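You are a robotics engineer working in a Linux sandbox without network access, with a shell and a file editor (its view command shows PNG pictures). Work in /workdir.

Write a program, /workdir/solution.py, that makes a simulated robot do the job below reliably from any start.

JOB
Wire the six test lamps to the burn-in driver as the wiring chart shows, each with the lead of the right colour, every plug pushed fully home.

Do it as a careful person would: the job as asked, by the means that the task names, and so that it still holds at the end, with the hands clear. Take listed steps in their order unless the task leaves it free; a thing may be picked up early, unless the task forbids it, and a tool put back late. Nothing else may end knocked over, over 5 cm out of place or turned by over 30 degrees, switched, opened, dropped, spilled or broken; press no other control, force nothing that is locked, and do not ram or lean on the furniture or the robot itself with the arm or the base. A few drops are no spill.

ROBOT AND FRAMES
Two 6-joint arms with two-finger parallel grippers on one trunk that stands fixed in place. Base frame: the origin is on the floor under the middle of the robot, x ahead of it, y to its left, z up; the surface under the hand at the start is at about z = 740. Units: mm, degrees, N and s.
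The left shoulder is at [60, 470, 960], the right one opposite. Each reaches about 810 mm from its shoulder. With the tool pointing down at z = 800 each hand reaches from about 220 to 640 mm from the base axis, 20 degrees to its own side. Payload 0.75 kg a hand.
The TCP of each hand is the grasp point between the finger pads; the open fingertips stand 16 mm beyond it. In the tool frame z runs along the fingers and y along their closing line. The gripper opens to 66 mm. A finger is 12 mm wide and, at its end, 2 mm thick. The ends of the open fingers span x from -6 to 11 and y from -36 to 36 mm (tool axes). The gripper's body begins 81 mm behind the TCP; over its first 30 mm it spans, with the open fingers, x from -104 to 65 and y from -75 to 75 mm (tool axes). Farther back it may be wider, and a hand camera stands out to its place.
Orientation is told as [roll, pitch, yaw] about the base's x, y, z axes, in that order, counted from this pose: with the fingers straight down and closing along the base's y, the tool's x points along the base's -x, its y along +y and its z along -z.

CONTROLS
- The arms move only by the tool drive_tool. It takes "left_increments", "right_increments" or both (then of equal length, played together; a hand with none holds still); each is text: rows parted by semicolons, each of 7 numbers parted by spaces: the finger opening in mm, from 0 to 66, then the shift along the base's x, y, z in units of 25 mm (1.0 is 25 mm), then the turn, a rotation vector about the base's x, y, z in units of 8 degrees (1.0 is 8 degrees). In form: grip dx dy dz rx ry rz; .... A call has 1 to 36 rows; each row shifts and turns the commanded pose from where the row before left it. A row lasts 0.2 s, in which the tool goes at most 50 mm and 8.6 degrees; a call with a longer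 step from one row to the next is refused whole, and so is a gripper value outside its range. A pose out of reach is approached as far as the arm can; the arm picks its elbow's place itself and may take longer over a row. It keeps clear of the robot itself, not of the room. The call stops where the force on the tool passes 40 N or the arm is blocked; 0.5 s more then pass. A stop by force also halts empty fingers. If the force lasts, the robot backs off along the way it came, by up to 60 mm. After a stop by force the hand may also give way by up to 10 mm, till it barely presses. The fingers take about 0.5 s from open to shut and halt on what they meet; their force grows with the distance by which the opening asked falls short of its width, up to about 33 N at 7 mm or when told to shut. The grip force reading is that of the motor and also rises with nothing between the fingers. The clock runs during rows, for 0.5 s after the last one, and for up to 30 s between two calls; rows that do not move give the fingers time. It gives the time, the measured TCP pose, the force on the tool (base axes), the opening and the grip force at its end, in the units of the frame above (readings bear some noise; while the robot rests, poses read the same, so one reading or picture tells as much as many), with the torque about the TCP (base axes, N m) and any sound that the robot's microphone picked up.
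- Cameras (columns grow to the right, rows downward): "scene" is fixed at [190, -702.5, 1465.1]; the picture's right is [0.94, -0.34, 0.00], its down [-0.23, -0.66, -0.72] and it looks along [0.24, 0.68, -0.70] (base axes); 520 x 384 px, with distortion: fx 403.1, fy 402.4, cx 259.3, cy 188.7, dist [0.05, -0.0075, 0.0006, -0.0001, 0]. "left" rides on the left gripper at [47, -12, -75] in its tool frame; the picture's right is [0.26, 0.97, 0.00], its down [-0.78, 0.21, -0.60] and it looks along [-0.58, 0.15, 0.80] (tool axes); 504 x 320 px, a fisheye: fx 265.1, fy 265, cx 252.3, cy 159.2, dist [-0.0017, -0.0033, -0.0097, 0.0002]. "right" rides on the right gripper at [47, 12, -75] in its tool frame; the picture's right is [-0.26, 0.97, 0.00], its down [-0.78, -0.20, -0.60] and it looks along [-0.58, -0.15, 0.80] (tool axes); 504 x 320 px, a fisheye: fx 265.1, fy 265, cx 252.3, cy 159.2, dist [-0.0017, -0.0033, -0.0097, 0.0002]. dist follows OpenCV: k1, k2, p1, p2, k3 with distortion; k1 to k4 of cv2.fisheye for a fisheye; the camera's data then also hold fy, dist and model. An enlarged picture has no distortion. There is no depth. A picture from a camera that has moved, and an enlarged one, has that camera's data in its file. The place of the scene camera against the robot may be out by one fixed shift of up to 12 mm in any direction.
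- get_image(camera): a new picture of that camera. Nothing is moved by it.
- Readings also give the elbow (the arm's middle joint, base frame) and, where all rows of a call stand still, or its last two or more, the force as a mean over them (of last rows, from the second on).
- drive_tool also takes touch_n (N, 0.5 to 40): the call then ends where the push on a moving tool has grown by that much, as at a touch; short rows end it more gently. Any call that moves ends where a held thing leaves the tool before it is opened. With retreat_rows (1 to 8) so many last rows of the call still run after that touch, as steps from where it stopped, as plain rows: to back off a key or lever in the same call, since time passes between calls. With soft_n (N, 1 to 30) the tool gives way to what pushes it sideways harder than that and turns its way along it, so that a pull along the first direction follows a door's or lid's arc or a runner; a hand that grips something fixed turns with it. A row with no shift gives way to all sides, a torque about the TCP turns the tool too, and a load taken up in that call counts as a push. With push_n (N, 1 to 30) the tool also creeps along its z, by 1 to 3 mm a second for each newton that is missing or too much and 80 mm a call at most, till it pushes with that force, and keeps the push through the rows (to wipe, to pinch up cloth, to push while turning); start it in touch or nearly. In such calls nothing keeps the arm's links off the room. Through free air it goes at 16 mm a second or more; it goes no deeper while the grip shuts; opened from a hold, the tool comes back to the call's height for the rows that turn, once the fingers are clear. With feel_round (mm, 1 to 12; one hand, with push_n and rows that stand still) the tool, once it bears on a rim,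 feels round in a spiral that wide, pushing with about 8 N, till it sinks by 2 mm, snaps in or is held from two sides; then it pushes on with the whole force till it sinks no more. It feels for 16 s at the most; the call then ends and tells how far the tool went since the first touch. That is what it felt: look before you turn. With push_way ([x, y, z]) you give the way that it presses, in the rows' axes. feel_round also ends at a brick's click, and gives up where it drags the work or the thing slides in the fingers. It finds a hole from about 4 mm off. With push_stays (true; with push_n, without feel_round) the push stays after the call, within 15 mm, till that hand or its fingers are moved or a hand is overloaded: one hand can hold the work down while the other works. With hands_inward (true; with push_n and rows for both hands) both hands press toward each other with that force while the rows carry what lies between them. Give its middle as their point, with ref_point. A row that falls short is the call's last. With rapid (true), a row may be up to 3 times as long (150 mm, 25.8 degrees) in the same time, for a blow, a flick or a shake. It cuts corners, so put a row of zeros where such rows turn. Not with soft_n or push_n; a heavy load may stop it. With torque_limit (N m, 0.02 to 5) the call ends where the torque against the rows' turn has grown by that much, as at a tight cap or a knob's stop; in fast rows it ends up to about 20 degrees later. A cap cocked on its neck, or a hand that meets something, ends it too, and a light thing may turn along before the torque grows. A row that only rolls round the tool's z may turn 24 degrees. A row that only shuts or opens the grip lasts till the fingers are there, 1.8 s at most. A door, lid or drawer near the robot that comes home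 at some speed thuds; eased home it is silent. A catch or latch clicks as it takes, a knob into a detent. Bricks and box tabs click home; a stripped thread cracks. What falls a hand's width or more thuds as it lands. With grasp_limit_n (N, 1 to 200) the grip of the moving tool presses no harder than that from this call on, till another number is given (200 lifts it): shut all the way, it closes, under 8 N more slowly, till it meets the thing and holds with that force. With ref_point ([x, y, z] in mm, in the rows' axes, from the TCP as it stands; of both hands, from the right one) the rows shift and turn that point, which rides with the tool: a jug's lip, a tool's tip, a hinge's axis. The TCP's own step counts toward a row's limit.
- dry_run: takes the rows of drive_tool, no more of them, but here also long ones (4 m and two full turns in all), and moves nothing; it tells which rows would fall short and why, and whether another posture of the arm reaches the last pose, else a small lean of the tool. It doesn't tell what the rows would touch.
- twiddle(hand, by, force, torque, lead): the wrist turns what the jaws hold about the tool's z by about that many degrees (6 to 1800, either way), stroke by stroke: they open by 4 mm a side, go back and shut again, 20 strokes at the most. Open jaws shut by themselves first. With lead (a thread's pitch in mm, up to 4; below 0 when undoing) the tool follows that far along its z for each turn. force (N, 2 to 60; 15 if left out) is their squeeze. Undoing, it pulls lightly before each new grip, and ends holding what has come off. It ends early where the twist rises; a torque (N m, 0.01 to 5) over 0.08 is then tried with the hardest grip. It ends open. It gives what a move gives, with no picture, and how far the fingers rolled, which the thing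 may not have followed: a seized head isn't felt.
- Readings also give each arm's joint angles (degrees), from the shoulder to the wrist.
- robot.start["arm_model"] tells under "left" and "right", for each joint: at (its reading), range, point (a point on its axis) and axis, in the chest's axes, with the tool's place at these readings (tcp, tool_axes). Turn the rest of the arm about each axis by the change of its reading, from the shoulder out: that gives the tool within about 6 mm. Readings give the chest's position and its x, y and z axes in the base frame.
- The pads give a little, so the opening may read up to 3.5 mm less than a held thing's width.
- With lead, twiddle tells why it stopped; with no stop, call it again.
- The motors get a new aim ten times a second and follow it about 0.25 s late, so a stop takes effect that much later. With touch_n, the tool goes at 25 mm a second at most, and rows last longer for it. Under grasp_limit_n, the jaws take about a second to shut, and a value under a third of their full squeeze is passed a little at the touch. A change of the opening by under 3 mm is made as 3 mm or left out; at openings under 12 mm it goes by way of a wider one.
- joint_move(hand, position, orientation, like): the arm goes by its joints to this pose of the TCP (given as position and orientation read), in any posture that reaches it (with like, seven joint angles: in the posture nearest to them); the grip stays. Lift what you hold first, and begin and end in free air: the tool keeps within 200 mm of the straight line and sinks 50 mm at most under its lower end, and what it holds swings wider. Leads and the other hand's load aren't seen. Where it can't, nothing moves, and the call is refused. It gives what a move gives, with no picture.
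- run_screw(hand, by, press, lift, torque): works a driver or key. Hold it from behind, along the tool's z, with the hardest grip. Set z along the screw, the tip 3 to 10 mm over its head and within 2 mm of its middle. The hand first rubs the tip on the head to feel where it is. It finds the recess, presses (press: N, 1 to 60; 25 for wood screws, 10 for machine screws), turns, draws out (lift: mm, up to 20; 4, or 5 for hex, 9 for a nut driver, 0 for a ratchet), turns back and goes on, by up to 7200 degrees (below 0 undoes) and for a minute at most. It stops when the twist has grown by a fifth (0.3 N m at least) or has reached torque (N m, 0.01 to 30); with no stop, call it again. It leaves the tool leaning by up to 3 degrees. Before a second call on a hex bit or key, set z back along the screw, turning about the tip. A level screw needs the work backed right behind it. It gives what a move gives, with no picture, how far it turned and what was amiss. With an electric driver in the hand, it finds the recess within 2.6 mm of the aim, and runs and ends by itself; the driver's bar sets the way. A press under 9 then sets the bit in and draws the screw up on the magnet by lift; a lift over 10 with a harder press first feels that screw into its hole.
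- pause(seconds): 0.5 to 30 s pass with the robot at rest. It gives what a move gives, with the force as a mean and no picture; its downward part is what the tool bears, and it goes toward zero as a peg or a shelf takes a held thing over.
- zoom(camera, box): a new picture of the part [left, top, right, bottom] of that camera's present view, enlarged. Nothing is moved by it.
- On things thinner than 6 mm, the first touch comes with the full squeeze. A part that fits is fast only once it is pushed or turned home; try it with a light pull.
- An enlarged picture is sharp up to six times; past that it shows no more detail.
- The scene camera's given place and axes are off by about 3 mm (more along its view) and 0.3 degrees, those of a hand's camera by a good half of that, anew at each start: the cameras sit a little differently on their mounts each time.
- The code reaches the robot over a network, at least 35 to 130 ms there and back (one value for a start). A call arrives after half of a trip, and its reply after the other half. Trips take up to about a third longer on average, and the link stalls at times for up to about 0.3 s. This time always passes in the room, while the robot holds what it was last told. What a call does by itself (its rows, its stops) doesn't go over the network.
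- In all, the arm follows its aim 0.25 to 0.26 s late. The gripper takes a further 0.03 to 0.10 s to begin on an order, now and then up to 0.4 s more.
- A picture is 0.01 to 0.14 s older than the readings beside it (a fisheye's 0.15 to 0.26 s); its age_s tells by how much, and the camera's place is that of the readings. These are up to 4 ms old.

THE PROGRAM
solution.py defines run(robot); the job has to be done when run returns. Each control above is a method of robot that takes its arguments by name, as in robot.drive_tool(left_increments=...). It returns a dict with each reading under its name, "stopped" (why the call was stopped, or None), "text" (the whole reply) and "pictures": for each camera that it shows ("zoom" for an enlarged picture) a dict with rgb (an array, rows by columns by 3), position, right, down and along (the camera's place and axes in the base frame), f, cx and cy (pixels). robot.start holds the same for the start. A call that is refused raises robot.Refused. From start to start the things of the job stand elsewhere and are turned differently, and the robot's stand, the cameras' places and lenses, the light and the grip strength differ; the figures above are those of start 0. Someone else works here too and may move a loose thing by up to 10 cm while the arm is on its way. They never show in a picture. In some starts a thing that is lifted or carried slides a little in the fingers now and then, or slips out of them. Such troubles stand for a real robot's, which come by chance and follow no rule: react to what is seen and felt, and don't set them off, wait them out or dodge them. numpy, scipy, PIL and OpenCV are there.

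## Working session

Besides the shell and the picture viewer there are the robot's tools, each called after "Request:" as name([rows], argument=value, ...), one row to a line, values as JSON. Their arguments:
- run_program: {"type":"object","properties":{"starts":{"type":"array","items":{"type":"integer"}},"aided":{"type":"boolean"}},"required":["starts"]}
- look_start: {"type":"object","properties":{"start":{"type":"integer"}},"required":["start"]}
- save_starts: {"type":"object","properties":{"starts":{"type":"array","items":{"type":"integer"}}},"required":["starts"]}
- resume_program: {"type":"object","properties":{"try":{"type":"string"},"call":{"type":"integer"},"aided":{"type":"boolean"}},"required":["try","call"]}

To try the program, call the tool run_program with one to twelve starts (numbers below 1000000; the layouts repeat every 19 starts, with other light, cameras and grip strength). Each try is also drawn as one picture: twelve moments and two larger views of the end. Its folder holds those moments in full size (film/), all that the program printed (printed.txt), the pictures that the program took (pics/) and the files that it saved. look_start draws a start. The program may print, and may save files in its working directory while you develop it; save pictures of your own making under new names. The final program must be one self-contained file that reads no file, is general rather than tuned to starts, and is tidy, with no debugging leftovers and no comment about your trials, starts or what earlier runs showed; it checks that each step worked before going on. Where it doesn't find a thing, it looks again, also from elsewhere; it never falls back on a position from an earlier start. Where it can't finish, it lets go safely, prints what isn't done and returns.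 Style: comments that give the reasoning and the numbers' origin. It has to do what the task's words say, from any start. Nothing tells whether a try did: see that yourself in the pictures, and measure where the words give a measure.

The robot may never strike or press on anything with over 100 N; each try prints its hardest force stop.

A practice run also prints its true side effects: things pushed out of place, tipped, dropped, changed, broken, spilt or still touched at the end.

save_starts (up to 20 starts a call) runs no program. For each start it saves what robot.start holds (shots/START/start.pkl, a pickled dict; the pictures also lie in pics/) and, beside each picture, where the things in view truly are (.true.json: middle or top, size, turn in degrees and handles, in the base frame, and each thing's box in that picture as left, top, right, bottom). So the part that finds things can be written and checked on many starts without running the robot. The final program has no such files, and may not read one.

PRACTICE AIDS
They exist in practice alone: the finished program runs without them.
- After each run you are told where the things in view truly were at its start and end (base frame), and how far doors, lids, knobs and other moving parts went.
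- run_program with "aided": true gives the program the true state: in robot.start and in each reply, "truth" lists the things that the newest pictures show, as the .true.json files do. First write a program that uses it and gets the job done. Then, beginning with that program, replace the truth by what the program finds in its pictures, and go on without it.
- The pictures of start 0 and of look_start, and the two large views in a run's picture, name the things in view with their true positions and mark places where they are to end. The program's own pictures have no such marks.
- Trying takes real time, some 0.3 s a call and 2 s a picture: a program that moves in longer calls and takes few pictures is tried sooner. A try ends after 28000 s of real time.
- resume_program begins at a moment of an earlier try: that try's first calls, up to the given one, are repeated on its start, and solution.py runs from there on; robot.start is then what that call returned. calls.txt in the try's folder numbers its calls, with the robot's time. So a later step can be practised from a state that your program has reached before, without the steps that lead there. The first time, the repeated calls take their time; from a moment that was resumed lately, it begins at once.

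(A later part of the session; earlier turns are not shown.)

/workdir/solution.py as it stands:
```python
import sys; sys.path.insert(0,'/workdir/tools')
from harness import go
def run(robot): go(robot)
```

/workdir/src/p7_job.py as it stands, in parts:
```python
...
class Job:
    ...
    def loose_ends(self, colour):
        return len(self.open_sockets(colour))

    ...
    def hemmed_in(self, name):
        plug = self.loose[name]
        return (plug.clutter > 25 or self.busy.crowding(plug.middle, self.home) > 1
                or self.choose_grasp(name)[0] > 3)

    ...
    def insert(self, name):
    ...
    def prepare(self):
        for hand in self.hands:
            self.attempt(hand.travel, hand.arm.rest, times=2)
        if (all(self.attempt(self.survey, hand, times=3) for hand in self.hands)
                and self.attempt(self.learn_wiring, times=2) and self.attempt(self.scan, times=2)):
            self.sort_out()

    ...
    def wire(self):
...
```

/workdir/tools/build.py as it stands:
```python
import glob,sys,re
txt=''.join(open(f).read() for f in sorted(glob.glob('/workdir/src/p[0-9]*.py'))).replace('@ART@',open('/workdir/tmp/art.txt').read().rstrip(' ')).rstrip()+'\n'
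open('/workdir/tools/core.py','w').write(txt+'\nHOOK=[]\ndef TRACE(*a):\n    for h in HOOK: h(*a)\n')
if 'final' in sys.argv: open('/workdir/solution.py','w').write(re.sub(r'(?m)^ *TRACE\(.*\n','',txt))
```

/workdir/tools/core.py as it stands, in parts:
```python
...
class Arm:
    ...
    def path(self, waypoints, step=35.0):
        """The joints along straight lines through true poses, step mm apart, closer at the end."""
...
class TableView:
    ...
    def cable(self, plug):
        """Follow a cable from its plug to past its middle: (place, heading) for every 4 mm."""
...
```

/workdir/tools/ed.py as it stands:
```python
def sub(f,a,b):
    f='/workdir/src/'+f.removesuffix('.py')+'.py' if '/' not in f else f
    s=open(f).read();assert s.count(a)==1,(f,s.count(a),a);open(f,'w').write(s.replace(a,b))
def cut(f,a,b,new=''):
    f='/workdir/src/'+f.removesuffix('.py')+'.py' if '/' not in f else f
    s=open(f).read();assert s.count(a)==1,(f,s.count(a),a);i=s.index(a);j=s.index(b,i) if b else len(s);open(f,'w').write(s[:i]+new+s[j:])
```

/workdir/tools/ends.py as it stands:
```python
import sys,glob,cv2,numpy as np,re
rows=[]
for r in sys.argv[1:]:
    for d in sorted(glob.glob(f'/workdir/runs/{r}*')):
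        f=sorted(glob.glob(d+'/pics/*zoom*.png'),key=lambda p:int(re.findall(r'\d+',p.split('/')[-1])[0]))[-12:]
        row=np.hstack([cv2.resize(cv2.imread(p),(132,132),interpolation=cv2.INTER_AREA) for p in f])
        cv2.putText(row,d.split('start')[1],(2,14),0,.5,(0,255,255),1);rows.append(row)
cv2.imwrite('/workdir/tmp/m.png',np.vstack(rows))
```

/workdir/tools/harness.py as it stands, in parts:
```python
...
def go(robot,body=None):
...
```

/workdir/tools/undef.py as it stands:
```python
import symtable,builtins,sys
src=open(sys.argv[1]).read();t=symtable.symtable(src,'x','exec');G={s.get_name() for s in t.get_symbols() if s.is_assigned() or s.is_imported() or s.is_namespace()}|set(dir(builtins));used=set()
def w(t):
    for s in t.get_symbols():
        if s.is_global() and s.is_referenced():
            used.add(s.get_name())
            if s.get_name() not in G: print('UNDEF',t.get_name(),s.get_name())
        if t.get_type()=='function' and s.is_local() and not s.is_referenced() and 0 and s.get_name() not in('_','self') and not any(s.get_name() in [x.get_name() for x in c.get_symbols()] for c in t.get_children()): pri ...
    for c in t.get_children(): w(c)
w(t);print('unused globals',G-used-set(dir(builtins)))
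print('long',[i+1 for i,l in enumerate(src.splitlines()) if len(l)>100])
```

```bash
cd /workdir && python3 tools/build.py && python3 tools/build.py final && python3 tools/undef.py solution.py && sed -n '/^TRIES/,$p' solution.py | sed -n '175,450p'
```

```text
unused globals {'CORNERS', 'run'}
long []

        @functools.cache
        def least(left):
            begun = 2 * len({self.colours[name] for name in left}) - len(left)
            return 0.1 * begun + min((cost(name, left) for name in left), default=0.0)

        choices = sorted(names.intersection(among))
        return min(choices, key=lambda name: (name not in self.doubtful, cost(name, names)),
                   default=None)

    def choose_grasp(self, name, onward=True, hands=None):
        """(cost, hand, pitch, skew) of the easiest grasp, other than those that failed."""
        plug, options = self.loose[name], []
        for hand, pitch in itertools.product(hands or self.hands, PITCHES):
            then = hand.best_roll(name, pitch)[0] if onward else 0.0
            options += [(then + hand.grasp_cost(plug, pitch, skew)
                         + 0.5 * self.history[name].count((hand, pitch, skew)), hand, pitch, skew)
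                        for skew in SKEWS if then < np.inf]
        return min(options, key=lambda option: option[0], default=(np.inf, None, 0, 0))

    def lay_near(self, name, wanted, heading=0.0, hands=None):
        """Pick a loose plug up and lay it on a bare piece of the mat, near a wanted place."""
        plug = self.loose[name]
        cost, hand, pitch, skew = self.choose_grasp(name, onward=False, hands=hands)
        self.history[name].append((hand, pitch, skew))
        if cost > 8:
            raise Setback(f"the {plug.colour} plug lies out of reach")
        side = hand.arm.side
        places = side * (max(side * wanted[1], 110) + np.array([90, 0, -90]))
        view = TableView(self.use(hand).overview(places), hand.sockets)
        spot = view.free_spot(plug.colour, wanted)
        hand.take(plug, pitch, skew)
        hand.lay_down(grasp_pose(spot, heading, pitch))
        self.expect(name, spot)
        self.history[name].append("held")

    def set_aside(self, hand):
        """Lay the outermost lead on a hand's side beyond the last socket, where nothing buries it.

        It would else end up under two or three wired cables, and a pull would knot it to them.
        """
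        side = hand.arm.side
        last = max(side * hole[1] for hole in self.holes.values())
        outer = max(self.loose, key=lambda name: side * self.loose[name].middle[1])
        for name, out in (outer, last + 115), (self.partner(outer), last + 55):
            if name in self.find(name) and side * self.loose[name].middle[1] < out - 20:
                self.lay_near(name, hand.sockets.point(110, side * out, 0), 15 * side, [hand])
                self.history[name] = []

    def hemmed_in(self, name):
        plug = self.loose[name]
        return (plug.clutter > 25 or self.busy.crowding(plug.middle, self.home) > 1
                or self.choose_grasp(name)[0] > 3)

    def missed(self, name, steps):
        """Whether a plug was lost or a grasp failed within so many of the last steps."""
        return any(step not in ("draw", "held") for step in self.history[name][-steps:])

    def draw(self, name):
        """Draw a plug into the open if it needs it, at most twice in a row; tell whether it did."""
        plug, history = self.loose[name], self.history[name]
        if (self.missed(name, 1) or self.hemmed_in(name)) and history[-2:] != ["draw", "draw"]:
            history.append("draw")
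            if self.busy.draw_clear(plug, self.home, self.holes[name][1]):
                self.expect(name, plug.middle - 50 * direction(plug.heading))
                return True
        return False

    def landing(self, name, hand):
        """Where and which way round the far end comes down when a lead is lifted out.

        It goes well to the side, so that the slack of its own cable does not fall on it.
        """
        hole = self.holes[name]
        span = self.holes[self.partner(name)][1] - hole[1]
        wanted = hole - 130 * X + np.copysign(np.clip(abs(span), 150, 290), span) * Y
        spot = self.use(hand).view_half().free_spot(self.colours[name], wanted)
        return spot, np.clip((spot[1] - hole[1]) / 6, -30, 30)

    def land(self, name, spot, heading):
        """Lay down the far end of the hanging lead whose plug for this socket is in the hand."""
        self.busy.land(spot, heading)
        self.expect(self.partner(name), spot)
        self.history[self.partner(name)] = []

    def free(self, name, spot, heading):
        """Lift a lead out by the held plug. If it is caught, more pulls would only knot it."""
        if self.busy.lift_out():
            self.land(name, spot, heading)
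        else:
            print(f"the {self.colours[name]} lead is caught, and is wired as it lies")
            self.knotted.add(self.colours[name])

    def note_home(self, name):
        self.home[name], self.history[name] = np.nan, []
        self.home[name] = self.use(self.hand_for(name)).inspect(name)

    def look_in(self, name):
        """After a failure at a socket: see whether a plug hangs in it."""
        if np.isfinite(self.use(self.hand_for(name)).inspect(name)):
            self.entered.add(name)
            self.doubtful.add(name)

    def insert(self, name):
        colour = self.colours[name]
        self.entered.add(name)
        if not self.attempt(self.busy.plug_in, name):
            self.look_in(name)
            return
        self.note_home(name)
        if not self.loose_ends(colour) and any(map(self.loose_ends, self.lying_on.get(colour, ()))):
            self.scan()  # it has dragged those along

    def fill(self, name):
        """Put one of a lead's loose plugs into its socket, or just make it easier to take."""
        colour, found = self.colours[name], self.find(name)
        tired = {end for end in found if len(self.history[end]) >= PATIENCE}
        trapped = self.loose_ends(colour) == 2 > len(found - tired) and colour not in self.knotted
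        if trapped:  # lifted by the lamp's end, it comes down midway, where both hands reach
            name = min(found, key=lambda end: (end in tired, self.hemmed_in(end), end in OUTLETS))
        else:
            name = self.next_socket(found)
        plug = self.loose[name]
        cost, hand, pitch, skew = self.choose_grasp(name)
        if self.draw(name):
            return
        if cost > 5:  # it cannot go in as it lies: lay it nearer, with the pin forward
            way = self.holes[name] - plug.middle
            self.lay_near(name, plug.middle + (way[0] - 110) * X + np.clip(way[1], -80, 80) * Y)
            return
        insist = self.missed(name, 3)
        self.history[name].append((hand, pitch, skew))
        landing = trapped and self.landing(name, hand)
        self.use(hand).take(plug, pitch, skew, insist)
        self.history[name].append("held")
        if landing:
            self.free(name, *landing)
        self.insert(name)

    def reseat(self, name):
        """Push a plug that hangs in its socket; if it will not go home, set it in afresh."""
        hand = self.use(self.hand_for(name))
        self.doubtful.discard(name)
        self.home.pop(name, None)
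        if self.attempt(hand.push_again, name):
            self.note_home(name)
        elif self.attempt(hand.pull_out, name, 4):
            self.insert(name)
        else:
            self.entered.discard(name)
            self.look_in(name)

    def start_over(self, name):
        """Unplug a lead whose other end is trapped or will not reach, free it, and plug it in."""
        hand = self.hand_for(name)
        self.history[self.partner(name)] = []
        landing = self.landing(name, hand)
        del self.home[name]
        self.doubtful.add(name)
        hand.pull_out(name, 0)
        self.doubtful.remove(name)
        self.free(name, *landing)
        self.insert(name)

    def hooked(self):
        """The outer sockets of two crossing leads that would be too short if they were hooked.

        They would then have to reach from all four sockets to one point.
        """
        for colour, other in itertools.permutations(self.lying_on, 2):
            leads = self.open_sockets(colour), self.open_sockets(other)
            ends = sorted((self.holes[name][1], name) for name in itertools.chain(*leads))
            # Shade can pass for a black cable, so only neighbours are believed to cross.
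            near = any(np.linalg.norm(self.loose[a].middle - self.loose[b].middle) < CABLE / 2
                       for a, b in itertools.product(*leads))
            if other in self.lying_on[colour] and near and len(ends) == 4:
                places, names = zip(*ends)
                if sum(places[2:]) - sum(places[:2]) > 1.5 * CABLE:
                    return names[-1], names[0]
        return None

    def lift_apart(self, names):
        """Each hand takes the plug for one of these sockets; they rise together, then go apart.

        Ends that hang free unwind by themselves, whereas a pull on the mat would draw a knot.
        """
        middle = np.mean([self.loose[name].middle[1] for name in names])
        for hand, name in zip(self.hands, names):
            cost, _, pitch, skew = self.choose_grasp(name, hands=[hand])
            if cost > 5:
                raise Setback(f"the {self.colours[name]} plug lies out of reach")
            self.busy = hand
            hand.take(self.loose[name], pitch, skew)
            hand.travel(hand.aloft(hand.sockets.point(190, middle + 170 * hand.arm.side, 0), 95),
                        free=False)
        for height, hand in itertools.product((240, 390, CABLE + 100), self.hands):
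            under = hand.sockets.point(120, middle + 130 * hand.arm.side, 0)
            hand.arm.move(hand.aloft(under, height), step=20, free=False)
        for out, hand in itertools.product((300, 450), self.hands):
            if not hand.pull(hand.aloft(hand.sockets.point(120, out * hand.arm.side, 0)), 25):
                raise Setback("two leads are knotted together")

    def part(self, names):
        """Part two hooked leads, and plug in the ends by which they were held."""
        self.use(None)
        spots = [(self.loose[name].middle + self.loose[self.partner(name)].middle) / 2
                 for name in names]  # inside its own loop, each has left the mat bare
        parted = self.attempt(self.lift_apart, names)
        for hand, name, spot in zip(self.hands, names, spots):
            self.busy = hand
            spot = hand.sockets.point(130, spot[1], HALF_WIDTH)
            if parted and self.attempt(self.land, name, spot, -30 * hand.arm.side):
                self.attempt(self.insert, name)
            hand.recover()
            self.attempt(self.use, None)

    def check(self, name):
        """Push a plug again unless it looks as it did; two looks agree to about 1 mm."""
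        if not self.use(self.hand_for(name)).inspect(name) < np.clip(self.home[name] + 1.5, 2, 4):
            self.reseat(name)

    def prepare(self):
        for hand in self.hands:
            self.attempt(hand.travel, hand.arm.rest, times=2)
        if (all(self.attempt(self.survey, hand, times=3) for hand in self.hands)
                and self.attempt(self.learn_wiring, times=2) and self.attempt(self.scan, times=2)):
            self.sort_out()

    def sort_out(self):
        """While all leads are loose: make room at both ends of the row, and part hooked ones."""
        for hand in self.hands:
            self.attempt(self.set_aside, hand, times=3)
        for _ in range(4):
            self.attempt(self.scan, times=2)
            if not (names := self.hooked()):
                break
            self.attempt(self.part, names)

    def wire(self):
        for _ in range(3):
            while name := self.next_socket():
                if name in self.doubtful:
                    self.attempt(self.reseat, name)
                elif (len(self.history[name]) >= PATIENCE and self.partner(name) in self.home
                      and self.colours[name] not in self.knotted):
                    self.attempt(self.start_over, self.partner(name))
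                else:
                    self.attempt(self.fill, name)
                self.tries[self.colours[name]] += 1
            # A cable may have pulled at a plug since it went in, so all are looked over.
            done = sorted(self.home, key=lambda name: -self.busy.arm.side * self.holes[name][1])
            for name in done:
                self.attempt(self.check, name)
            if len(self.home) == len(done):
                break


def run(robot):
    job = Job(robot)
    try:
        job.prepare()
        job.wire()
    except robot.Refused as refusal:
        print("the robot refused a call:", refusal)
        if job.busy:
            job.busy.recover()
    job.attempt(job.use, None, times=3)
    missing = [name for name in GLYPHS if name not in job.home]
    print(f"Not done: no plug is home in {', '.join(missing)}." if missing
          else "All twelve plugs are home.")
```

```bash
cd /workdir && python3 - <<'E'
import sys; sys.path.insert(0,'tools')
from ed import *
J='p7_job';H='p6_hand'
sub(J,'''        trapped = self.loose_ends(colour) == 2 > len(found - tired) and colour not in self.knotted
''','''        # An end that cannot be seen or taken is freed by lifting the lead out by the other one.
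        trapped = (self.loose_ends(colour) == 2 and len(found - tired) < 2
                   and colour not in self.knotted)
''')
sub(J,'''        It would else end up under two or three wired cables, and a pull would knot it to them.
''','''        It would else end up under two or three wired cables, and a pull would knot it to them.
        The open fingers need 35 mm to a side, and a plug may swing by 20 when it is let go.
''')
sub(J,'''        """(cost, hand, pitch, skew) of the easiest grasp, other than those that failed."""
''','''        """(cost, hand, pitch, skew) of the easiest grasp, other than those that failed.

        The cost adds the arm's strain at the plug to that at the socket, so 2 is still easy.
        """
''')
sub(J,'''    def hemmed_in(self, name):
''','''    def hemmed_in(self, name):
        """Whether a plug is hard to get at; 25 mm² of clutter are 6 mm of another cable."""
''')
sub(J,'''    def insert(self, name):
''','''    def insert(self, name):
        """Put the plug that is in the hand into its socket."""
''')
sub(J,'''    def prepare(self):
''','''    def prepare(self):
        """Find the sockets, read the chart, and see how the leads lie."""
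''')
sub(J,'''    def wire(self):
''','''    def wire(self):
        """Fill the sockets till all are done or their leads' tries are used up."""
''')
E
python3 tools/build.py && python3 tools/build.py final && python3 tools/undef.py solution.py; grep -n -i -E 'trace|debug|open\(' solution.py | grep -v 'self.open\|def open'; cp solution.py tmp/final_v2.py; cp -r src tmp/src_v8; grep -n '#' solution.py | grep -i -E 'start|run |runs|tri(al|ed)|seen in|earlier' | head
```

```text
unused globals {'run', 'CORNERS'}
long []
```

Request:
run_program(starts=[76000,76001,76003,76004,76005,76006,76009,76012,76013,76016,76017,76018])

```text
start 76000: the program ran to its end; ended at 915 s after 676 calls; force stops 0; side effects: none; picture: runs/037_start76000/film.png
truly, at the start (base frame, mm): red lead middle [332.0, 166.0, 745.0]; red plug middle [446.0, 146.0, 747.0], turned -117.0 degrees; red plug middle [445.0, 91.0, 747.0], turned -116.0 degrees; yellow lead middle [291.0, 231.0, 744.0]; yellow plug middle [430.0, 257.0, 747.0], turned -90.0 degrees; yellow plug middle [395.0, 195.0, 747.0], turned -84.0 degrees; blue lead middle [348.0, 21.0, 743.0]; blue plug middle [473.0, 45.0, 747.0], turned -93.0 degrees; blue plug middle [470.0, -15.0, 747.0], turned -93.0 degrees; white lead middle [271.0, -367.0, 743.0]; white plug middle [387.0, -314.0, 747.0], turned -79.0 degrees; white plug middle [398.0, -373.0, 747.0], turned -79.0 degrees; green lead middle [358.0, -130.0, 743.0]; green plug middle [483.0, -102.0, 747.0], turned -91.0 degrees; green plug middle [480.0, -163.0, 747.0], turned -92.0 degrees; black lead middle [276.0, -220.0, 760.0]
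truly, at the end (base frame, mm): red lead middle [422.0, 91.0, 762.0]; red plug middle [517.0, 220.0, 785.0], turned -90.0 degrees; red plug middle [517.0, 50.0, 785.0], turned -91.0 degrees; yellow lead middle [413.0, 75.0, 769.0]; yellow plug middle [517.0, 140.0, 785.0], turned -90.0 degrees; yellow plug middle [517.0, 10.0, 785.0], turned -91.0 degrees; blue lead middle [432.0, 135.0, 768.0]; blue plug middle [517.0, 300.0, 785.0], turned -90.0 degrees; blue plug middle [517.0, -30.0, 785.0], turned -90.0 degrees; white lead middle [412.0, -194.0, 762.0]; white plug middle [517.0, -70.0, 785.0], turned -89.0 degrees; white plug middle [517.0, -320.0, 785.0], turned -90.0 degrees; green lead middle [421.0, -257.0, 765.0]; green plug middle [517.0, -110.0, 785.0], turned -88.0 degrees; green plug middle [517.0, -400.0, 785.0], turned -90.0 degrees; black lead middle [405.0, -205.0, 765.0]
chart: {'red': ('1', 'B'), 'yellow': ('2', 'C'), 'blue': ('3', 'A'), 'green': ('5', 'F'), 'white': ('4', 'E'), 'black': ('6', 'D')}
the right arm stopped: stopped in row 2 (right hand): the held thing left the tool; the commanded pose is now the measured one
All twelve plugs are home.

start 76001: the program ran to its end; ended at 897 s after 659 calls; force stops 0; side effects: none; picture: runs/037_start76001/film.png
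truly, at the start (base frame, mm): red lead middle [294.0, 73.0, 743.0]; red plug middle [402.0, 140.0, 747.0], turned -72.0 degrees; red plug middle [421.0, 83.0, 747.0], turned -72.0 degrees; yellow lead middle [302.0, 297.0, 743.0]; yellow plug middle [420.0, 249.0, 747.0], turned -126.0 degrees; yellow plug middle [385.0, 200.0, 747.0], turned -126.0 degrees; blue lead middle [368.0, 59.0, 747.0]; blue plug middle [493.0, 43.0, 747.0], turned -112.0 degrees; blue plug middle [471.0, -13.0, 747.0], turned -112.0 degrees; white lead middle [361.0, -363.0, 743.0]; white plug middle [480.0, -318.0, 747.0], turned -83.0 degrees; white plug middle [488.0, -378.0, 747.0], turned -83.0 degrees; green lead middle [332.0, -132.0, 743.0]; green plug middle [456.0, -103.0, 747.0], turned -90.0 degrees; green plug middle [455.0, -163.0, 747.0], turned -90.0 degrees; black lead middle [327.0, -273.0, 743.0]
truly, at the end (base frame, mm): red lead middle [402.0, 130.0, 759.0]; red plug middle [517.0, 220.0, 785.0], turned -90.0 degrees; red plug middle [517.0, 50.0, 785.0], turned -91.0 degrees; yellow lead middle [397.0, 72.0, 765.0]; yellow plug middle [517.0, 140.0, 785.0], turned -90.0 degrees; yellow plug middle [517.0, 10.0, 785.0], turned -91.0 degrees; blue lead middle [431.0, 137.0, 766.0]; blue plug middle [517.0, 300.0, 785.0], turned -90.0 degrees; blue plug middle [517.0, -30.0, 785.0], turned -90.0 degrees; white lead middle [409.0, -202.0, 788.0]; white plug middle [516.0, -71.0, 785.0], turned -88.0 degrees; white plug middle [517.0, -320.0, 785.0], turned -90.0 degrees; green lead middle [420.0, -255.0, 763.0]; green plug middle [516.0, -111.0, 785.0], turned -88.0 degrees; green plug middle [516.0, -400.0, 785.0], turned -90.0 degrees; black lead middle [405.0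, -209.0, 770.0]
chart: {'red': ('1', 'B'), 'yellow': ('2', 'C'), 'blue': ('3', 'A'), 'green': ('5', 'F'), 'white': ('4', 'E'), 'black': ('6', 'D')}
All twelve plugs are home.

start 76003: the program ran to its end; ended at 975 s after 693 calls; force stops 0; side effects: none; picture: runs/037_start76003/film.png
truly, at the start (base frame, mm): red lead middle [359.0, 145.0, 743.0]; red plug middle [482.0, 176.0, 747.0], turned -89.0 degrees; red plug middle [483.0, 116.0, 747.0], turned -90.0 degrees; yellow lead middle [284.0, 313.0, 743.0]; yellow plug middle [409.0, 296.0, 747.0], turned -111.0 degrees; yellow plug middle [387.0, 240.0, 747.0], turned -112.0 degrees; blue lead middle [324.0, 29.0, 744.0]; blue plug middle [451.0, 48.0, 747.0], turned -96.0 degrees; blue plug middle [443.0, -12.0, 747.0], turned -97.0 degrees; white lead middle [338.0, -368.0, 743.0]; white plug middle [457.0, -348.0, 747.0], turned -94.0 degrees; white plug middle [465.0, -409.0, 747.0], turned -101.0 degrees; green lead middle [302.0, -39.0, 744.0]; green plug middle [423.0, -50.0, 747.0], turned -109.0 degrees; green plug middle [413.0, -110.0, 747.0], turned -111.0 degrees; black lead middle [328.0, -228.0, 745.0]
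truly, at the end (base frame, mm): red lead middle [402.0, 132.0, 758.0]; red plug middle [517.0, 220.0, 785.0], turned -90.0 degrees; red plug middle [516.0, 50.0, 784.0], turned -90.0 degrees; yellow lead middle [398.0, 71.0, 764.0]; yellow plug middle [517.0, 140.0, 785.0], turned -89.0 degrees; yellow plug middle [517.0, 10.0, 785.0], turned -91.0 degrees; blue lead middle [431.0, 135.0, 767.0]; blue plug middle [517.0, 300.0, 785.0], turned -89.0 degrees; blue plug middle [516.0, -30.0, 785.0], turned -92.0 degrees; white lead middle [412.0, -194.0, 762.0]; white plug middle [517.0, -70.0, 785.0], turned -88.0 degrees; white plug middle [517.0, -320.0, 785.0], turned -90.0 degrees; green lead middle [420.0, -254.0, 764.0]; green plug middle [517.0, -110.0, 785.0], turned -89.0 degrees; green plug middle [516.0, -400.0, 785.0], turned -91.0 degrees; black lead middle [408.0, -188.0, 764.0]
chart: {'red': ('1', 'B'), 'yellow': ('2', 'C'), 'blue': ('3', 'A'), 'green': ('5', 'F'), 'white': ('4', 'E'), 'black': ('6', 'D')}
All twelve plugs are home.

start 76004: the program ran to its end; ended at 956 s after 717 calls; force stops 0; side effects: none; picture: runs/037_start76004/film.png
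truly, at the start (base frame, mm): red lead middle [318.0, 196.0, 745.0]; red plug middle [434.0, 167.0, 747.0], turned -125.0 degrees; red plug middle [418.0, 107.0, 747.0], turned -124.0 degrees; yellow lead middle [324.0, 213.0, 744.0]; yellow plug middle [434.0, 279.0, 747.0], turned -75.0 degrees; yellow plug middle [444.0, 232.0, 747.0], turned -62.0 degrees; blue lead middle [274.0, -38.0, 743.0]; blue plug middle [390.0, 20.0, 747.0], turned -73.0 degrees; blue plug middle [395.0, -23.0, 747.0], turned -70.0 degrees; white lead middle [332.0, -401.0, 745.0]; white plug middle [434.0, -325.0, 747.0], turned 134.0 degrees; white plug middle [438.0, -373.0, 748.0], turned 89.0 degrees; green lead middle [349.0, -112.0, 743.0]; green plug middle [470.0, -75.0, 747.0], turned -82.0 degrees; green plug middle [474.0, -135.0, 747.0], turned -90.0 degrees; black lead middle [297.0, -259.0, 743.0]
truly, at the end (base frame, mm): red lead middle [420.0, 96.0, 766.0]; red plug middle [517.0, 220.0, 785.0], turned -90.0 degrees; red plug middle [516.0, 50.0, 784.0], turned -90.0 degrees; yellow lead middle [413.0, 77.0, 775.0]; yellow plug middle [517.0, 140.0, 785.0], turned -90.0 degrees; yellow plug middle [517.0, 10.0, 785.0], turned -90.0 degrees; blue lead middle [439.0, 128.0, 767.0]; blue plug middle [516.0, 299.0, 785.0], turned -88.0 degrees; blue plug middle [517.0, -30.0, 785.0], turned -90.0 degrees; white lead middle [422.0, -199.0, 779.0]; white plug middle [517.0, -70.0, 785.0], turned 92.0 degrees; white plug middle [517.0, -320.0, 785.0], turned 86.0 degrees; green lead middle [420.0, -254.0, 765.0]; green plug middle [517.0, -110.0, 785.0], turned -89.0 degrees; green plug middle [517.0, -400.0, 785.0], turned -91.0 degrees; black lead middle [397.0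, -203.0, 762.0]
chart: {'red': ('1', 'B'), 'yellow': ('2', 'C'), 'blue': ('3', 'A'), 'green': ('5', 'F'), 'white': ('4', 'E'), 'black': ('6', 'D')}
All twelve plugs are home.

start 76005: the program ran to its end; ended at 973 s after 752 calls; force stops 0; side effects: none; picture: runs/037_start76005/film.png
truly, at the start (base frame, mm): red lead middle [279.0, 146.0, 744.0]; red plug middle [401.0, 121.0, 747.0], turned -113.0 degrees; red plug middle [384.0, 75.0, 747.0], turned -112.0 degrees; yellow lead middle [324.0, 199.0, 744.0]; yellow plug middle [442.0, 248.0, 747.0], turned -81.0 degrees; yellow plug middle [449.0, 189.0, 747.0], turned -84.0 degrees; blue lead middle [308.0, -42.0, 744.0]; blue plug middle [421.0, 16.0, 747.0], turned -71.0 degrees; blue plug middle [434.0, -35.0, 747.0], turned -77.0 degrees; white lead middle [310.0, -356.0, 743.0]; white plug middle [437.0, -356.0, 747.0], turned -104.0 degrees; white plug middle [423.0, -414.0, 747.0], turned -104.0 degrees; green lead middle [293.0, -118.0, 744.0]; green plug middle [415.0, -106.0, 747.0], turned -98.0 degrees; green plug middle [416.0, -162.0, 747.0], turned -101.0 degrees; black lead middle [323.0, -250.0, 743.0]
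truly, at the end (base frame, mm): red lead middle [425.0, 87.0, 765.0]; red plug middle [517.0, 220.0, 785.0], turned -89.0 degrees; red plug middle [517.0, 50.0, 785.0], turned -90.0 degrees; yellow lead middle [415.0, 72.0, 771.0]; yellow plug middle [517.0, 10.0, 785.0], turned -90.0 degrees; blue lead middle [434.0, 134.0, 761.0]; blue plug middle [517.0, 300.0, 785.0], turned -90.0 degrees; white lead middle [409.0, -205.0, 788.0]; white plug middle [517.0, -320.0, 785.0], turned -90.0 degrees; green lead middle [421.0, -255.0, 762.0]; green plug middle [517.0, -400.0, 785.0], turned -91.0 degrees; black lead middle [406.0, -206.0, 768.0]; red filter middle [410.0, 661.0, 746.0], turned -90.0 degrees; spot reflector middle [505.0, 661.0, 757.0], turned -90.0 degrees; blue filter middle [410.0, 743.0, 746.0], turned -90.0 degrees; spot reflector middle [505.0, 743.0, 757.0], turned -90.0 degrees
chart: {'red': ('1', 'B'), 'yellow': ('2', 'C'), 'blue': ('3', 'A'), 'green': ('5', 'F'), 'white': ('4', 'E'), 'black': ('6', 'D')}
All twelve plugs are home.

start 76006: the program ran to its end; ended at 948 s after 731 calls; force stops 0; side effects: none; picture: runs/037_start76006/film.png
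truly, at the start (base frame, mm): red lead middle [327.0, 85.0, 745.0]; red plug middle [413.0, 176.0, 747.0], turned -58.0 degrees; red plug middle [449.0, 125.0, 747.0], turned -57.0 degrees; yellow lead middle [355.0, 255.0, 743.0]; yellow plug middle [478.0, 284.0, 747.0], turned -91.0 degrees; yellow plug middle [478.0, 224.0, 747.0], turned -91.0 degrees; blue lead middle [342.0, 100.0, 744.0]; blue plug middle [465.0, 55.0, 747.0], turned -124.0 degrees; blue plug middle [422.0, 6.0, 747.0], turned -122.0 degrees; white lead middle [356.0, -393.0, 743.0]; white plug middle [476.0, -353.0, 747.0], turned -85.0 degrees; white plug middle [481.0, -413.0, 747.0], turned -85.0 degrees; green lead middle [296.0, -81.0, 743.0]; green plug middle [423.0, -71.0, 747.0], turned -99.0 degrees; green plug middle [413.0, -131.0, 747.0], turned -99.0 degrees; black lead middle [361.0, -191.0, 743.0]
truly, at the end (base frame, mm): red lead middle [401.0, 133.0, 759.0]; red plug middle [517.0, 220.0, 785.0], turned -89.0 degrees; red plug middle [517.0, 50.0, 785.0], turned -90.0 degrees; yellow lead middle [398.0, 73.0, 764.0]; yellow plug middle [517.0, 140.0, 785.0], turned -90.0 degrees; yellow plug middle [517.0, 10.0, 785.0], turned -91.0 degrees; blue lead middle [431.0, 135.0, 769.0]; blue plug middle [517.0, 300.0, 785.0], turned -89.0 degrees; blue plug middle [517.0, -30.0, 785.0], turned -91.0 degrees; white lead middle [411.0, -193.0, 766.0]; white plug middle [516.0, -70.0, 784.0], turned -89.0 degrees; white plug middle [517.0, -320.0, 785.0], turned -91.0 degrees; green lead middle [420.0, -254.0, 765.0]; green plug middle [517.0, -110.0, 785.0], turned -89.0 degrees; green plug middle [517.0, -400.0, 785.0], turned -90.0 degrees; black lead middle [398.0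, -212.0, 761.0]
chart: {'red': ('1', 'B'), 'yellow': ('2', 'C'), 'blue': ('3', 'A'), 'green': ('5', 'F'), 'white': ('4', 'E'), 'black': ('6', 'D')}
the right arm stopped: stopped in row 2 (right hand): the held thing left the tool; the commanded pose is now the measured one
All twelve plugs are home.

start 76009: the program ran to its end; ended at 995 s after 731 calls; force stops 0; side effects: none; picture: runs/037_start76009/film.png
truly, at the start (base frame, mm): red lead middle [300.0, 114.0, 743.0]; red plug middle [434.0, 137.0, 747.0], turned -89.0 degrees; red plug middle [411.0, 68.0, 747.0], turned -94.0 degrees; yellow lead middle [359.0, 340.0, 743.0]; yellow plug middle [484.0, 316.0, 747.0], turned -115.0 degrees; yellow plug middle [459.0, 261.0, 747.0], turned -115.0 degrees; blue lead middle [315.0, 34.0, 743.0]; blue plug middle [441.0, 33.0, 747.0], turned -101.0 degrees; blue plug middle [430.0, -24.0, 747.0], turned -107.0 degrees; white lead middle [323.0, -406.0, 743.0]; white plug middle [441.0, -359.0, 747.0], turned -82.0 degrees; white plug middle [449.0, -418.0, 747.0], turned -82.0 degrees; green lead middle [364.0, -132.0, 743.0]; green plug middle [486.0, -97.0, 747.0], turned -87.0 degrees; green plug middle [488.0, -155.0, 747.0], turned -91.0 degrees; black lead middle [350.0, -169.0, 745.0]
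truly, at the end (base frame, mm): red lead middle [401.0, 130.0, 760.0]; red plug middle [517.0, 220.0, 785.0], turned -90.0 degrees; yellow lead middle [397.0, 73.0, 764.0]; yellow plug middle [517.0, 140.0, 785.0], turned -90.0 degrees; blue lead middle [431.0, 135.0, 763.0]; blue plug middle [516.0, 299.0, 785.0], turned -87.0 degrees; white lead middle [411.0, -195.0, 766.0]; white plug middle [517.0, -70.0, 785.0], turned -89.0 degrees; white plug middle [517.0, -320.0, 785.0], turned -90.0 degrees; green lead middle [420.0, -252.0, 764.0]; green plug middle [517.0, -110.0, 785.0], turned -90.0 degrees; green plug middle [517.0, -400.0, 785.0], turned -90.0 degrees; black lead middle [397.0, -201.0, 759.0]; black plug middle [517.0, -150.0, 785.0], turned -90.0 degrees; red filter middle [410.0, 661.0, 746.0], turned -90.0 degrees; spot reflector middle [505.0, 661.0, 757.0], turned -90.0 degrees
chart: {'red': ('1', 'B'), 'yellow': ('2', 'C'), 'blue': ('3', 'A'), 'green': ('5', 'F'), 'white': ('4', 'E'), 'black': ('6', 'D')}
the plug has slid too far in the fingers
All twelve plugs are home.

start 76012: the program ran to its end; ended at 1048 s after 828 calls; force stops 1, the hardest at 45 N; side effects: none; picture: runs/037_start76012/film.png
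truly, at the start (base frame, mm): red lead middle [288.0, 88.0, 744.0]; red plug middle [387.0, 165.0, 747.0], turned -66.0 degrees; red plug middle [415.0, 113.0, 747.0], turned -68.0 degrees; yellow lead middle [328.0, 260.0, 743.0]; yellow plug middle [447.0, 304.0, 747.0], turned -83.0 degrees; yellow plug middle [454.0, 244.0, 747.0], turned -83.0 degrees; blue lead middle [297.0, 23.0, 744.0]; blue plug middle [423.0, 41.0, 747.0], turned -93.0 degrees; blue plug middle [417.0, -19.0, 747.0], turned -96.0 degrees; white lead middle [289.0, -335.0, 744.0]; white plug middle [408.0, -337.0, 747.0], turned -107.0 degrees; white plug middle [410.0, -389.0, 747.0], turned -103.0 degrees; green lead middle [347.0, -89.0, 743.0]; green plug middle [472.0, -67.0, 747.0], turned -94.0 degrees; green plug middle [468.0, -127.0, 747.0], turned -94.0 degrees; black lead middle [321.0, -264.0, 744.0]
truly, at the end (base frame, mm): red lead middle [402.0, 144.0, 760.0]; red plug middle [517.0, 220.0, 785.0], turned -90.0 degrees; yellow lead middle [398.0, 72.0, 764.0]; yellow plug middle [517.0, 140.0, 785.0], turned -90.0 degrees; blue lead middle [430.0, 135.0, 770.0]; blue plug middle [517.0, 300.0, 785.0], turned -90.0 degrees; white lead middle [439.0, -188.0, 772.0]; white plug middle [517.0, -320.0, 785.0], turned -91.0 degrees; green lead middle [421.0, -255.0, 762.0]; green plug middle [517.0, -110.0, 785.0], turned -90.0 degrees; green plug middle [517.0, -400.0, 785.0], turned -91.0 degrees; black lead middle [405.0, -166.0, 758.0]; black plug middle [517.0, -150.0, 785.0], turned -90.0 degrees; black plug middle [517.0, -240.0, 785.0], turned -90.0 degrees; red filter middle [410.0, 661.0, 746.0], turned -90.0 degrees; spot reflector middle [505.0, 661.0, 757.0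], turned -90.0 degrees
chart: {'red': ('1', 'B'), 'yellow': ('2', 'C'), 'blue': ('3', 'A'), 'green': ('5', 'F'), 'white': ('4', 'E'), 'black': ('6', 'D')}
the plug does not lie in the fingers as it should
the left arm stopped: stopped in row 6 (left hand): the force on the tool passed its limit at 45 N (the readings are from after the stop); the commanded pose is now the measured one
All twelve plugs are home.

start 76013: the program ran to its end; ended at 854 s after 646 calls; force stops 0; side effects: none; picture: runs/037_start76013/film.png
truly, at the start (base frame, mm): red lead middle [309.0, 159.0, 743.0]; red plug middle [441.0, 148.0, 747.0], turned -109.0 degrees; red plug middle [412.0, 92.0, 747.0], turned -101.0 degrees; yellow lead middle [276.0, 190.0, 744.0]; yellow plug middle [384.0, 257.0, 747.0], turned -72.0 degrees; yellow plug middle [403.0, 200.0, 747.0], turned -71.0 degrees; blue lead middle [346.0, 5.0, 743.0]; blue plug middle [467.0, 45.0, 747.0], turned -85.0 degrees; blue plug middle [472.0, -14.0, 747.0], turned -85.0 degrees; white lead middle [280.0, -415.0, 743.0]; white plug middle [358.0, -315.0, 747.0], turned -51.0 degrees; white plug middle [395.0, -362.0, 747.0], turned -52.0 degrees; green lead middle [346.0, -125.0, 743.0]; green plug middle [465.0, -81.0, 747.0], turned -83.0 degrees; green plug middle [472.0, -140.0, 747.0], turned -83.0 degrees; black lead middle [331.0, -308.0, 743.0]
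truly, at the end (base frame, mm): red lead middle [401.0, 131.0, 760.0]; red plug middle [517.0, 220.0, 784.0], turned -90.0 degrees; red plug middle [517.0, 50.0, 785.0], turned -90.0 degrees; yellow lead middle [397.0, 74.0, 765.0]; yellow plug middle [517.0, 140.0, 785.0], turned -89.0 degrees; yellow plug middle [517.0, 10.0, 785.0], turned -91.0 degrees; blue lead middle [433.0, 135.0, 765.0]; blue plug middle [517.0, 300.0, 785.0], turned -89.0 degrees; blue plug middle [517.0, -30.0, 785.0], turned -91.0 degrees; white lead middle [411.0, -194.0, 766.0]; white plug middle [517.0, -70.0, 785.0], turned -89.0 degrees; white plug middle [517.0, -320.0, 785.0], turned -90.0 degrees; green lead middle [420.0, -254.0, 765.0]; green plug middle [517.0, -110.0, 785.0], turned -89.0 degrees; green plug middle [517.0, -400.0, 785.0], turned -91.0 degrees; black lead middle [397.0, -189.0, 760.0]
chart: {'red': ('1', 'B'), 'yellow': ('2', 'C'), 'blue': ('3', 'A'), 'green': ('5', 'F'), 'white': ('4', 'E'), 'black': ('6', 'D')}
All twelve plugs are home.

start 76016: the program ran to its end; ended at 1100 s after 818 calls; force stops 0; side effects: none; picture: runs/037_start76016/film.png
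truly, at the start (base frame, mm): red lead middle [293.0, 131.0, 743.0]; red plug middle [416.0, 165.0, 747.0], turned -88.0 degrees; red plug middle [418.0, 105.0, 747.0], turned -88.0 degrees; yellow lead middle [266.0, 308.0, 743.0]; yellow plug middle [386.0, 267.0, 747.0], turned -122.0 degrees; yellow plug middle [354.0, 216.0, 747.0], turned -122.0 degrees; blue lead middle [356.0, 3.0, 743.0]; blue plug middle [482.0, 25.0, 747.0], turned -94.0 degrees; blue plug middle [478.0, -35.0, 747.0], turned -94.0 degrees; white lead middle [337.0, -350.0, 743.0]; white plug middle [463.0, -335.0, 747.0], turned -97.0 degrees; white plug middle [456.0, -394.0, 747.0], turned -97.0 degrees; green lead middle [358.0, -145.0, 744.0]; green plug middle [472.0, -102.0, 747.0], turned -83.0 degrees; green plug middle [487.0, -144.0, 747.0], turned -83.0 degrees; black lead middle [350.0, -177.0, 745.0]
truly, at the end (base frame, mm): red lead middle [401.0, 131.0, 761.0]; yellow lead middle [397.0, 73.0, 764.0]; yellow plug middle [517.0, 140.0, 785.0], turned -90.0 degrees; blue lead middle [433.0, 135.0, 764.0]; white lead middle [411.0, -193.0, 766.0]; white plug middle [517.0, -320.0, 785.0], turned -90.0 degrees; green lead middle [423.0, -255.0, 769.0]; green plug middle [517.0, -400.0, 785.0], turned 90.0 degrees; black lead middle [398.0, -200.0, 757.0]; black plug middle [517.0, -240.0, 785.0], turned -90.0 degrees; red filter middle [410.0, 661.0, 746.0], turned -90.0 degrees; spot reflector middle [505.0, 661.0, 757.0], turned -90.0 degrees; blue filter middle [410.0, 743.0, 746.0], turned -90.0 degrees; spot reflector middle [505.0, 743.0, 757.0], turned -90.0 degrees
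chart: {'red': ('1', 'B'), 'yellow': ('2', 'C'), 'blue': ('3', 'A'), 'green': ('5', 'F'), 'white': ('4', 'E'), 'black': ('6', 'D')}
the fingers do not get down beside the green plug
the fingers did not catch the green cable
All twelve plugs are home.

start 76017: the program ran to its end; ended at 1062 s after 785 calls; force stops 0; side effects: none; picture: runs/037_start76017/film.png
truly, at the start (base frame, mm): red lead middle [286.0, 128.0, 743.0]; red plug middle [413.0, 133.0, 747.0], turned -101.0 degrees; red plug middle [401.0, 74.0, 747.0], turned -101.0 degrees; yellow lead middle [321.0, 246.0, 743.0]; yellow plug middle [445.0, 274.0, 747.0], turned -91.0 degrees; yellow plug middle [444.0, 213.0, 747.0], turned -91.0 degrees; blue lead middle [292.0, -44.0, 744.0]; blue plug middle [400.0, 23.0, 747.0], turned -74.0 degrees; blue plug middle [419.0, -33.0, 747.0], turned -75.0 degrees; white lead middle [316.0, -368.0, 743.0]; white plug middle [443.0, -355.0, 747.0], turned -98.0 degrees; white plug middle [434.0, -414.0, 747.0], turned -98.0 degrees; green lead middle [294.0, -77.0, 744.0]; green plug middle [420.0, -79.0, 747.0], turned -106.0 degrees; green plug middle [407.0, -137.0, 747.0], turned -100.0 degrees; black lead middle [361.0, -189.0, 743.0]
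truly, at the end (base frame, mm): red lead middle [401.0, 131.0, 762.0]; red plug middle [517.0, 220.0, 785.0], turned -90.0 degrees; yellow lead middle [397.0, 73.0, 765.0]; yellow plug middle [516.0, 140.0, 785.0], turned -90.0 degrees; blue lead middle [435.0, 130.0, 764.0]; blue plug middle [517.0, 300.0, 785.0], turned -90.0 degrees; white lead middle [411.0, -195.0, 767.0]; white plug middle [517.0, -320.0, 785.0], turned -90.0 degrees; green lead middle [420.0, -248.0, 763.0]; green plug middle [517.0, -110.0, 785.0], turned -89.0 degrees; green plug middle [517.0, -400.0, 785.0], turned -90.0 degrees; black lead middle [401.0, -218.0, 760.0]; black plug middle [517.0, -150.0, 785.0], turned -90.0 degrees; black plug middle [517.0, -240.0, 785.0], turned -90.0 degrees; red filter middle [410.0, 661.0, 746.0], turned -90.0 degrees; spot reflector middle [505.0, 661.0, 757.0], turned -90.0 degrees
chart: {'red': ('1', 'B'), 'yellow': ('2', 'C'), 'blue': ('3', 'A'), 'green': ('5', 'F'), 'white': ('4', 'E'), 'black': ('6', 'D')}
All twelve plugs are home.

start 76018: the program ran to its end; ended at 768 s after 607 calls; force stops 0; side effects: none; picture: runs/037_start76018/film.png
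truly, at the start (base frame, mm): red lead middle [314.0, 170.0, 743.0]; red plug middle [440.0, 181.0, 747.0], turned -99.0 degrees; red plug middle [431.0, 121.0, 747.0], turned -99.0 degrees; yellow lead middle [308.0, 255.0, 743.0]; yellow plug middle [430.0, 290.0, 747.0], turned -87.0 degrees; yellow plug middle [432.0, 230.0, 747.0], turned -87.0 degrees; blue lead middle [364.0, 91.0, 743.0]; blue plug middle [494.0, 92.0, 747.0], turned -108.0 degrees; blue plug middle [475.0, 35.0, 747.0], turned -108.0 degrees; white lead middle [327.0, -371.0, 743.0]; white plug middle [437.0, -308.0, 747.0], turned -74.0 degrees; white plug middle [454.0, -366.0, 747.0], turned -74.0 degrees; green lead middle [311.0, -153.0, 744.0]; green plug middle [431.0, -106.0, 747.0], turned -81.0 degrees; green plug middle [435.0, -165.0, 747.0], turned -86.0 degrees; black lead middle [324.0, -228.0, 744.0]
truly, at the end (base frame, mm): red lead middle [401.0, 132.0, 759.0]; red plug middle [517.0, 220.0, 785.0], turned -90.0 degrees; red plug middle [517.0, 50.0, 785.0], turned -91.0 degrees; yellow lead middle [398.0, 72.0, 764.0]; yellow plug middle [517.0, 140.0, 785.0], turned -90.0 degrees; yellow plug middle [517.0, 10.0, 785.0], turned -90.0 degrees; blue lead middle [431.0, 134.0, 769.0]; blue plug middle [517.0, 300.0, 785.0], turned -90.0 degrees; blue plug middle [517.0, -30.0, 785.0], turned -91.0 degrees; white lead middle [412.0, -207.0, 772.0]; white plug middle [517.0, -70.0, 785.0], turned -89.0 degrees; white plug middle [517.0, -320.0, 785.0], turned -90.0 degrees; green lead middle [423.0, -252.0, 787.0]; green plug middle [517.0, -110.0, 785.0], turned -89.0 degrees; green plug middle [517.0, -400.0, 785.0], turned -90.0 degrees; black lead middle [417.0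, -228.0, 779.0]
chart: {'red': ('1', 'B'), 'yellow': ('2', 'C'), 'blue': ('3', 'A'), 'green': ('5', 'F'), 'white': ('4', 'E'), 'black': ('6', 'D')}
All twelve plugs are home.
```

```bash
cd /workdir && cmp solution.py tmp/final_v2.py && echo same && python3 tools/ends.py 037 && wc solution.py
```

```text
same
 1824 11636 94820 solution.py
```

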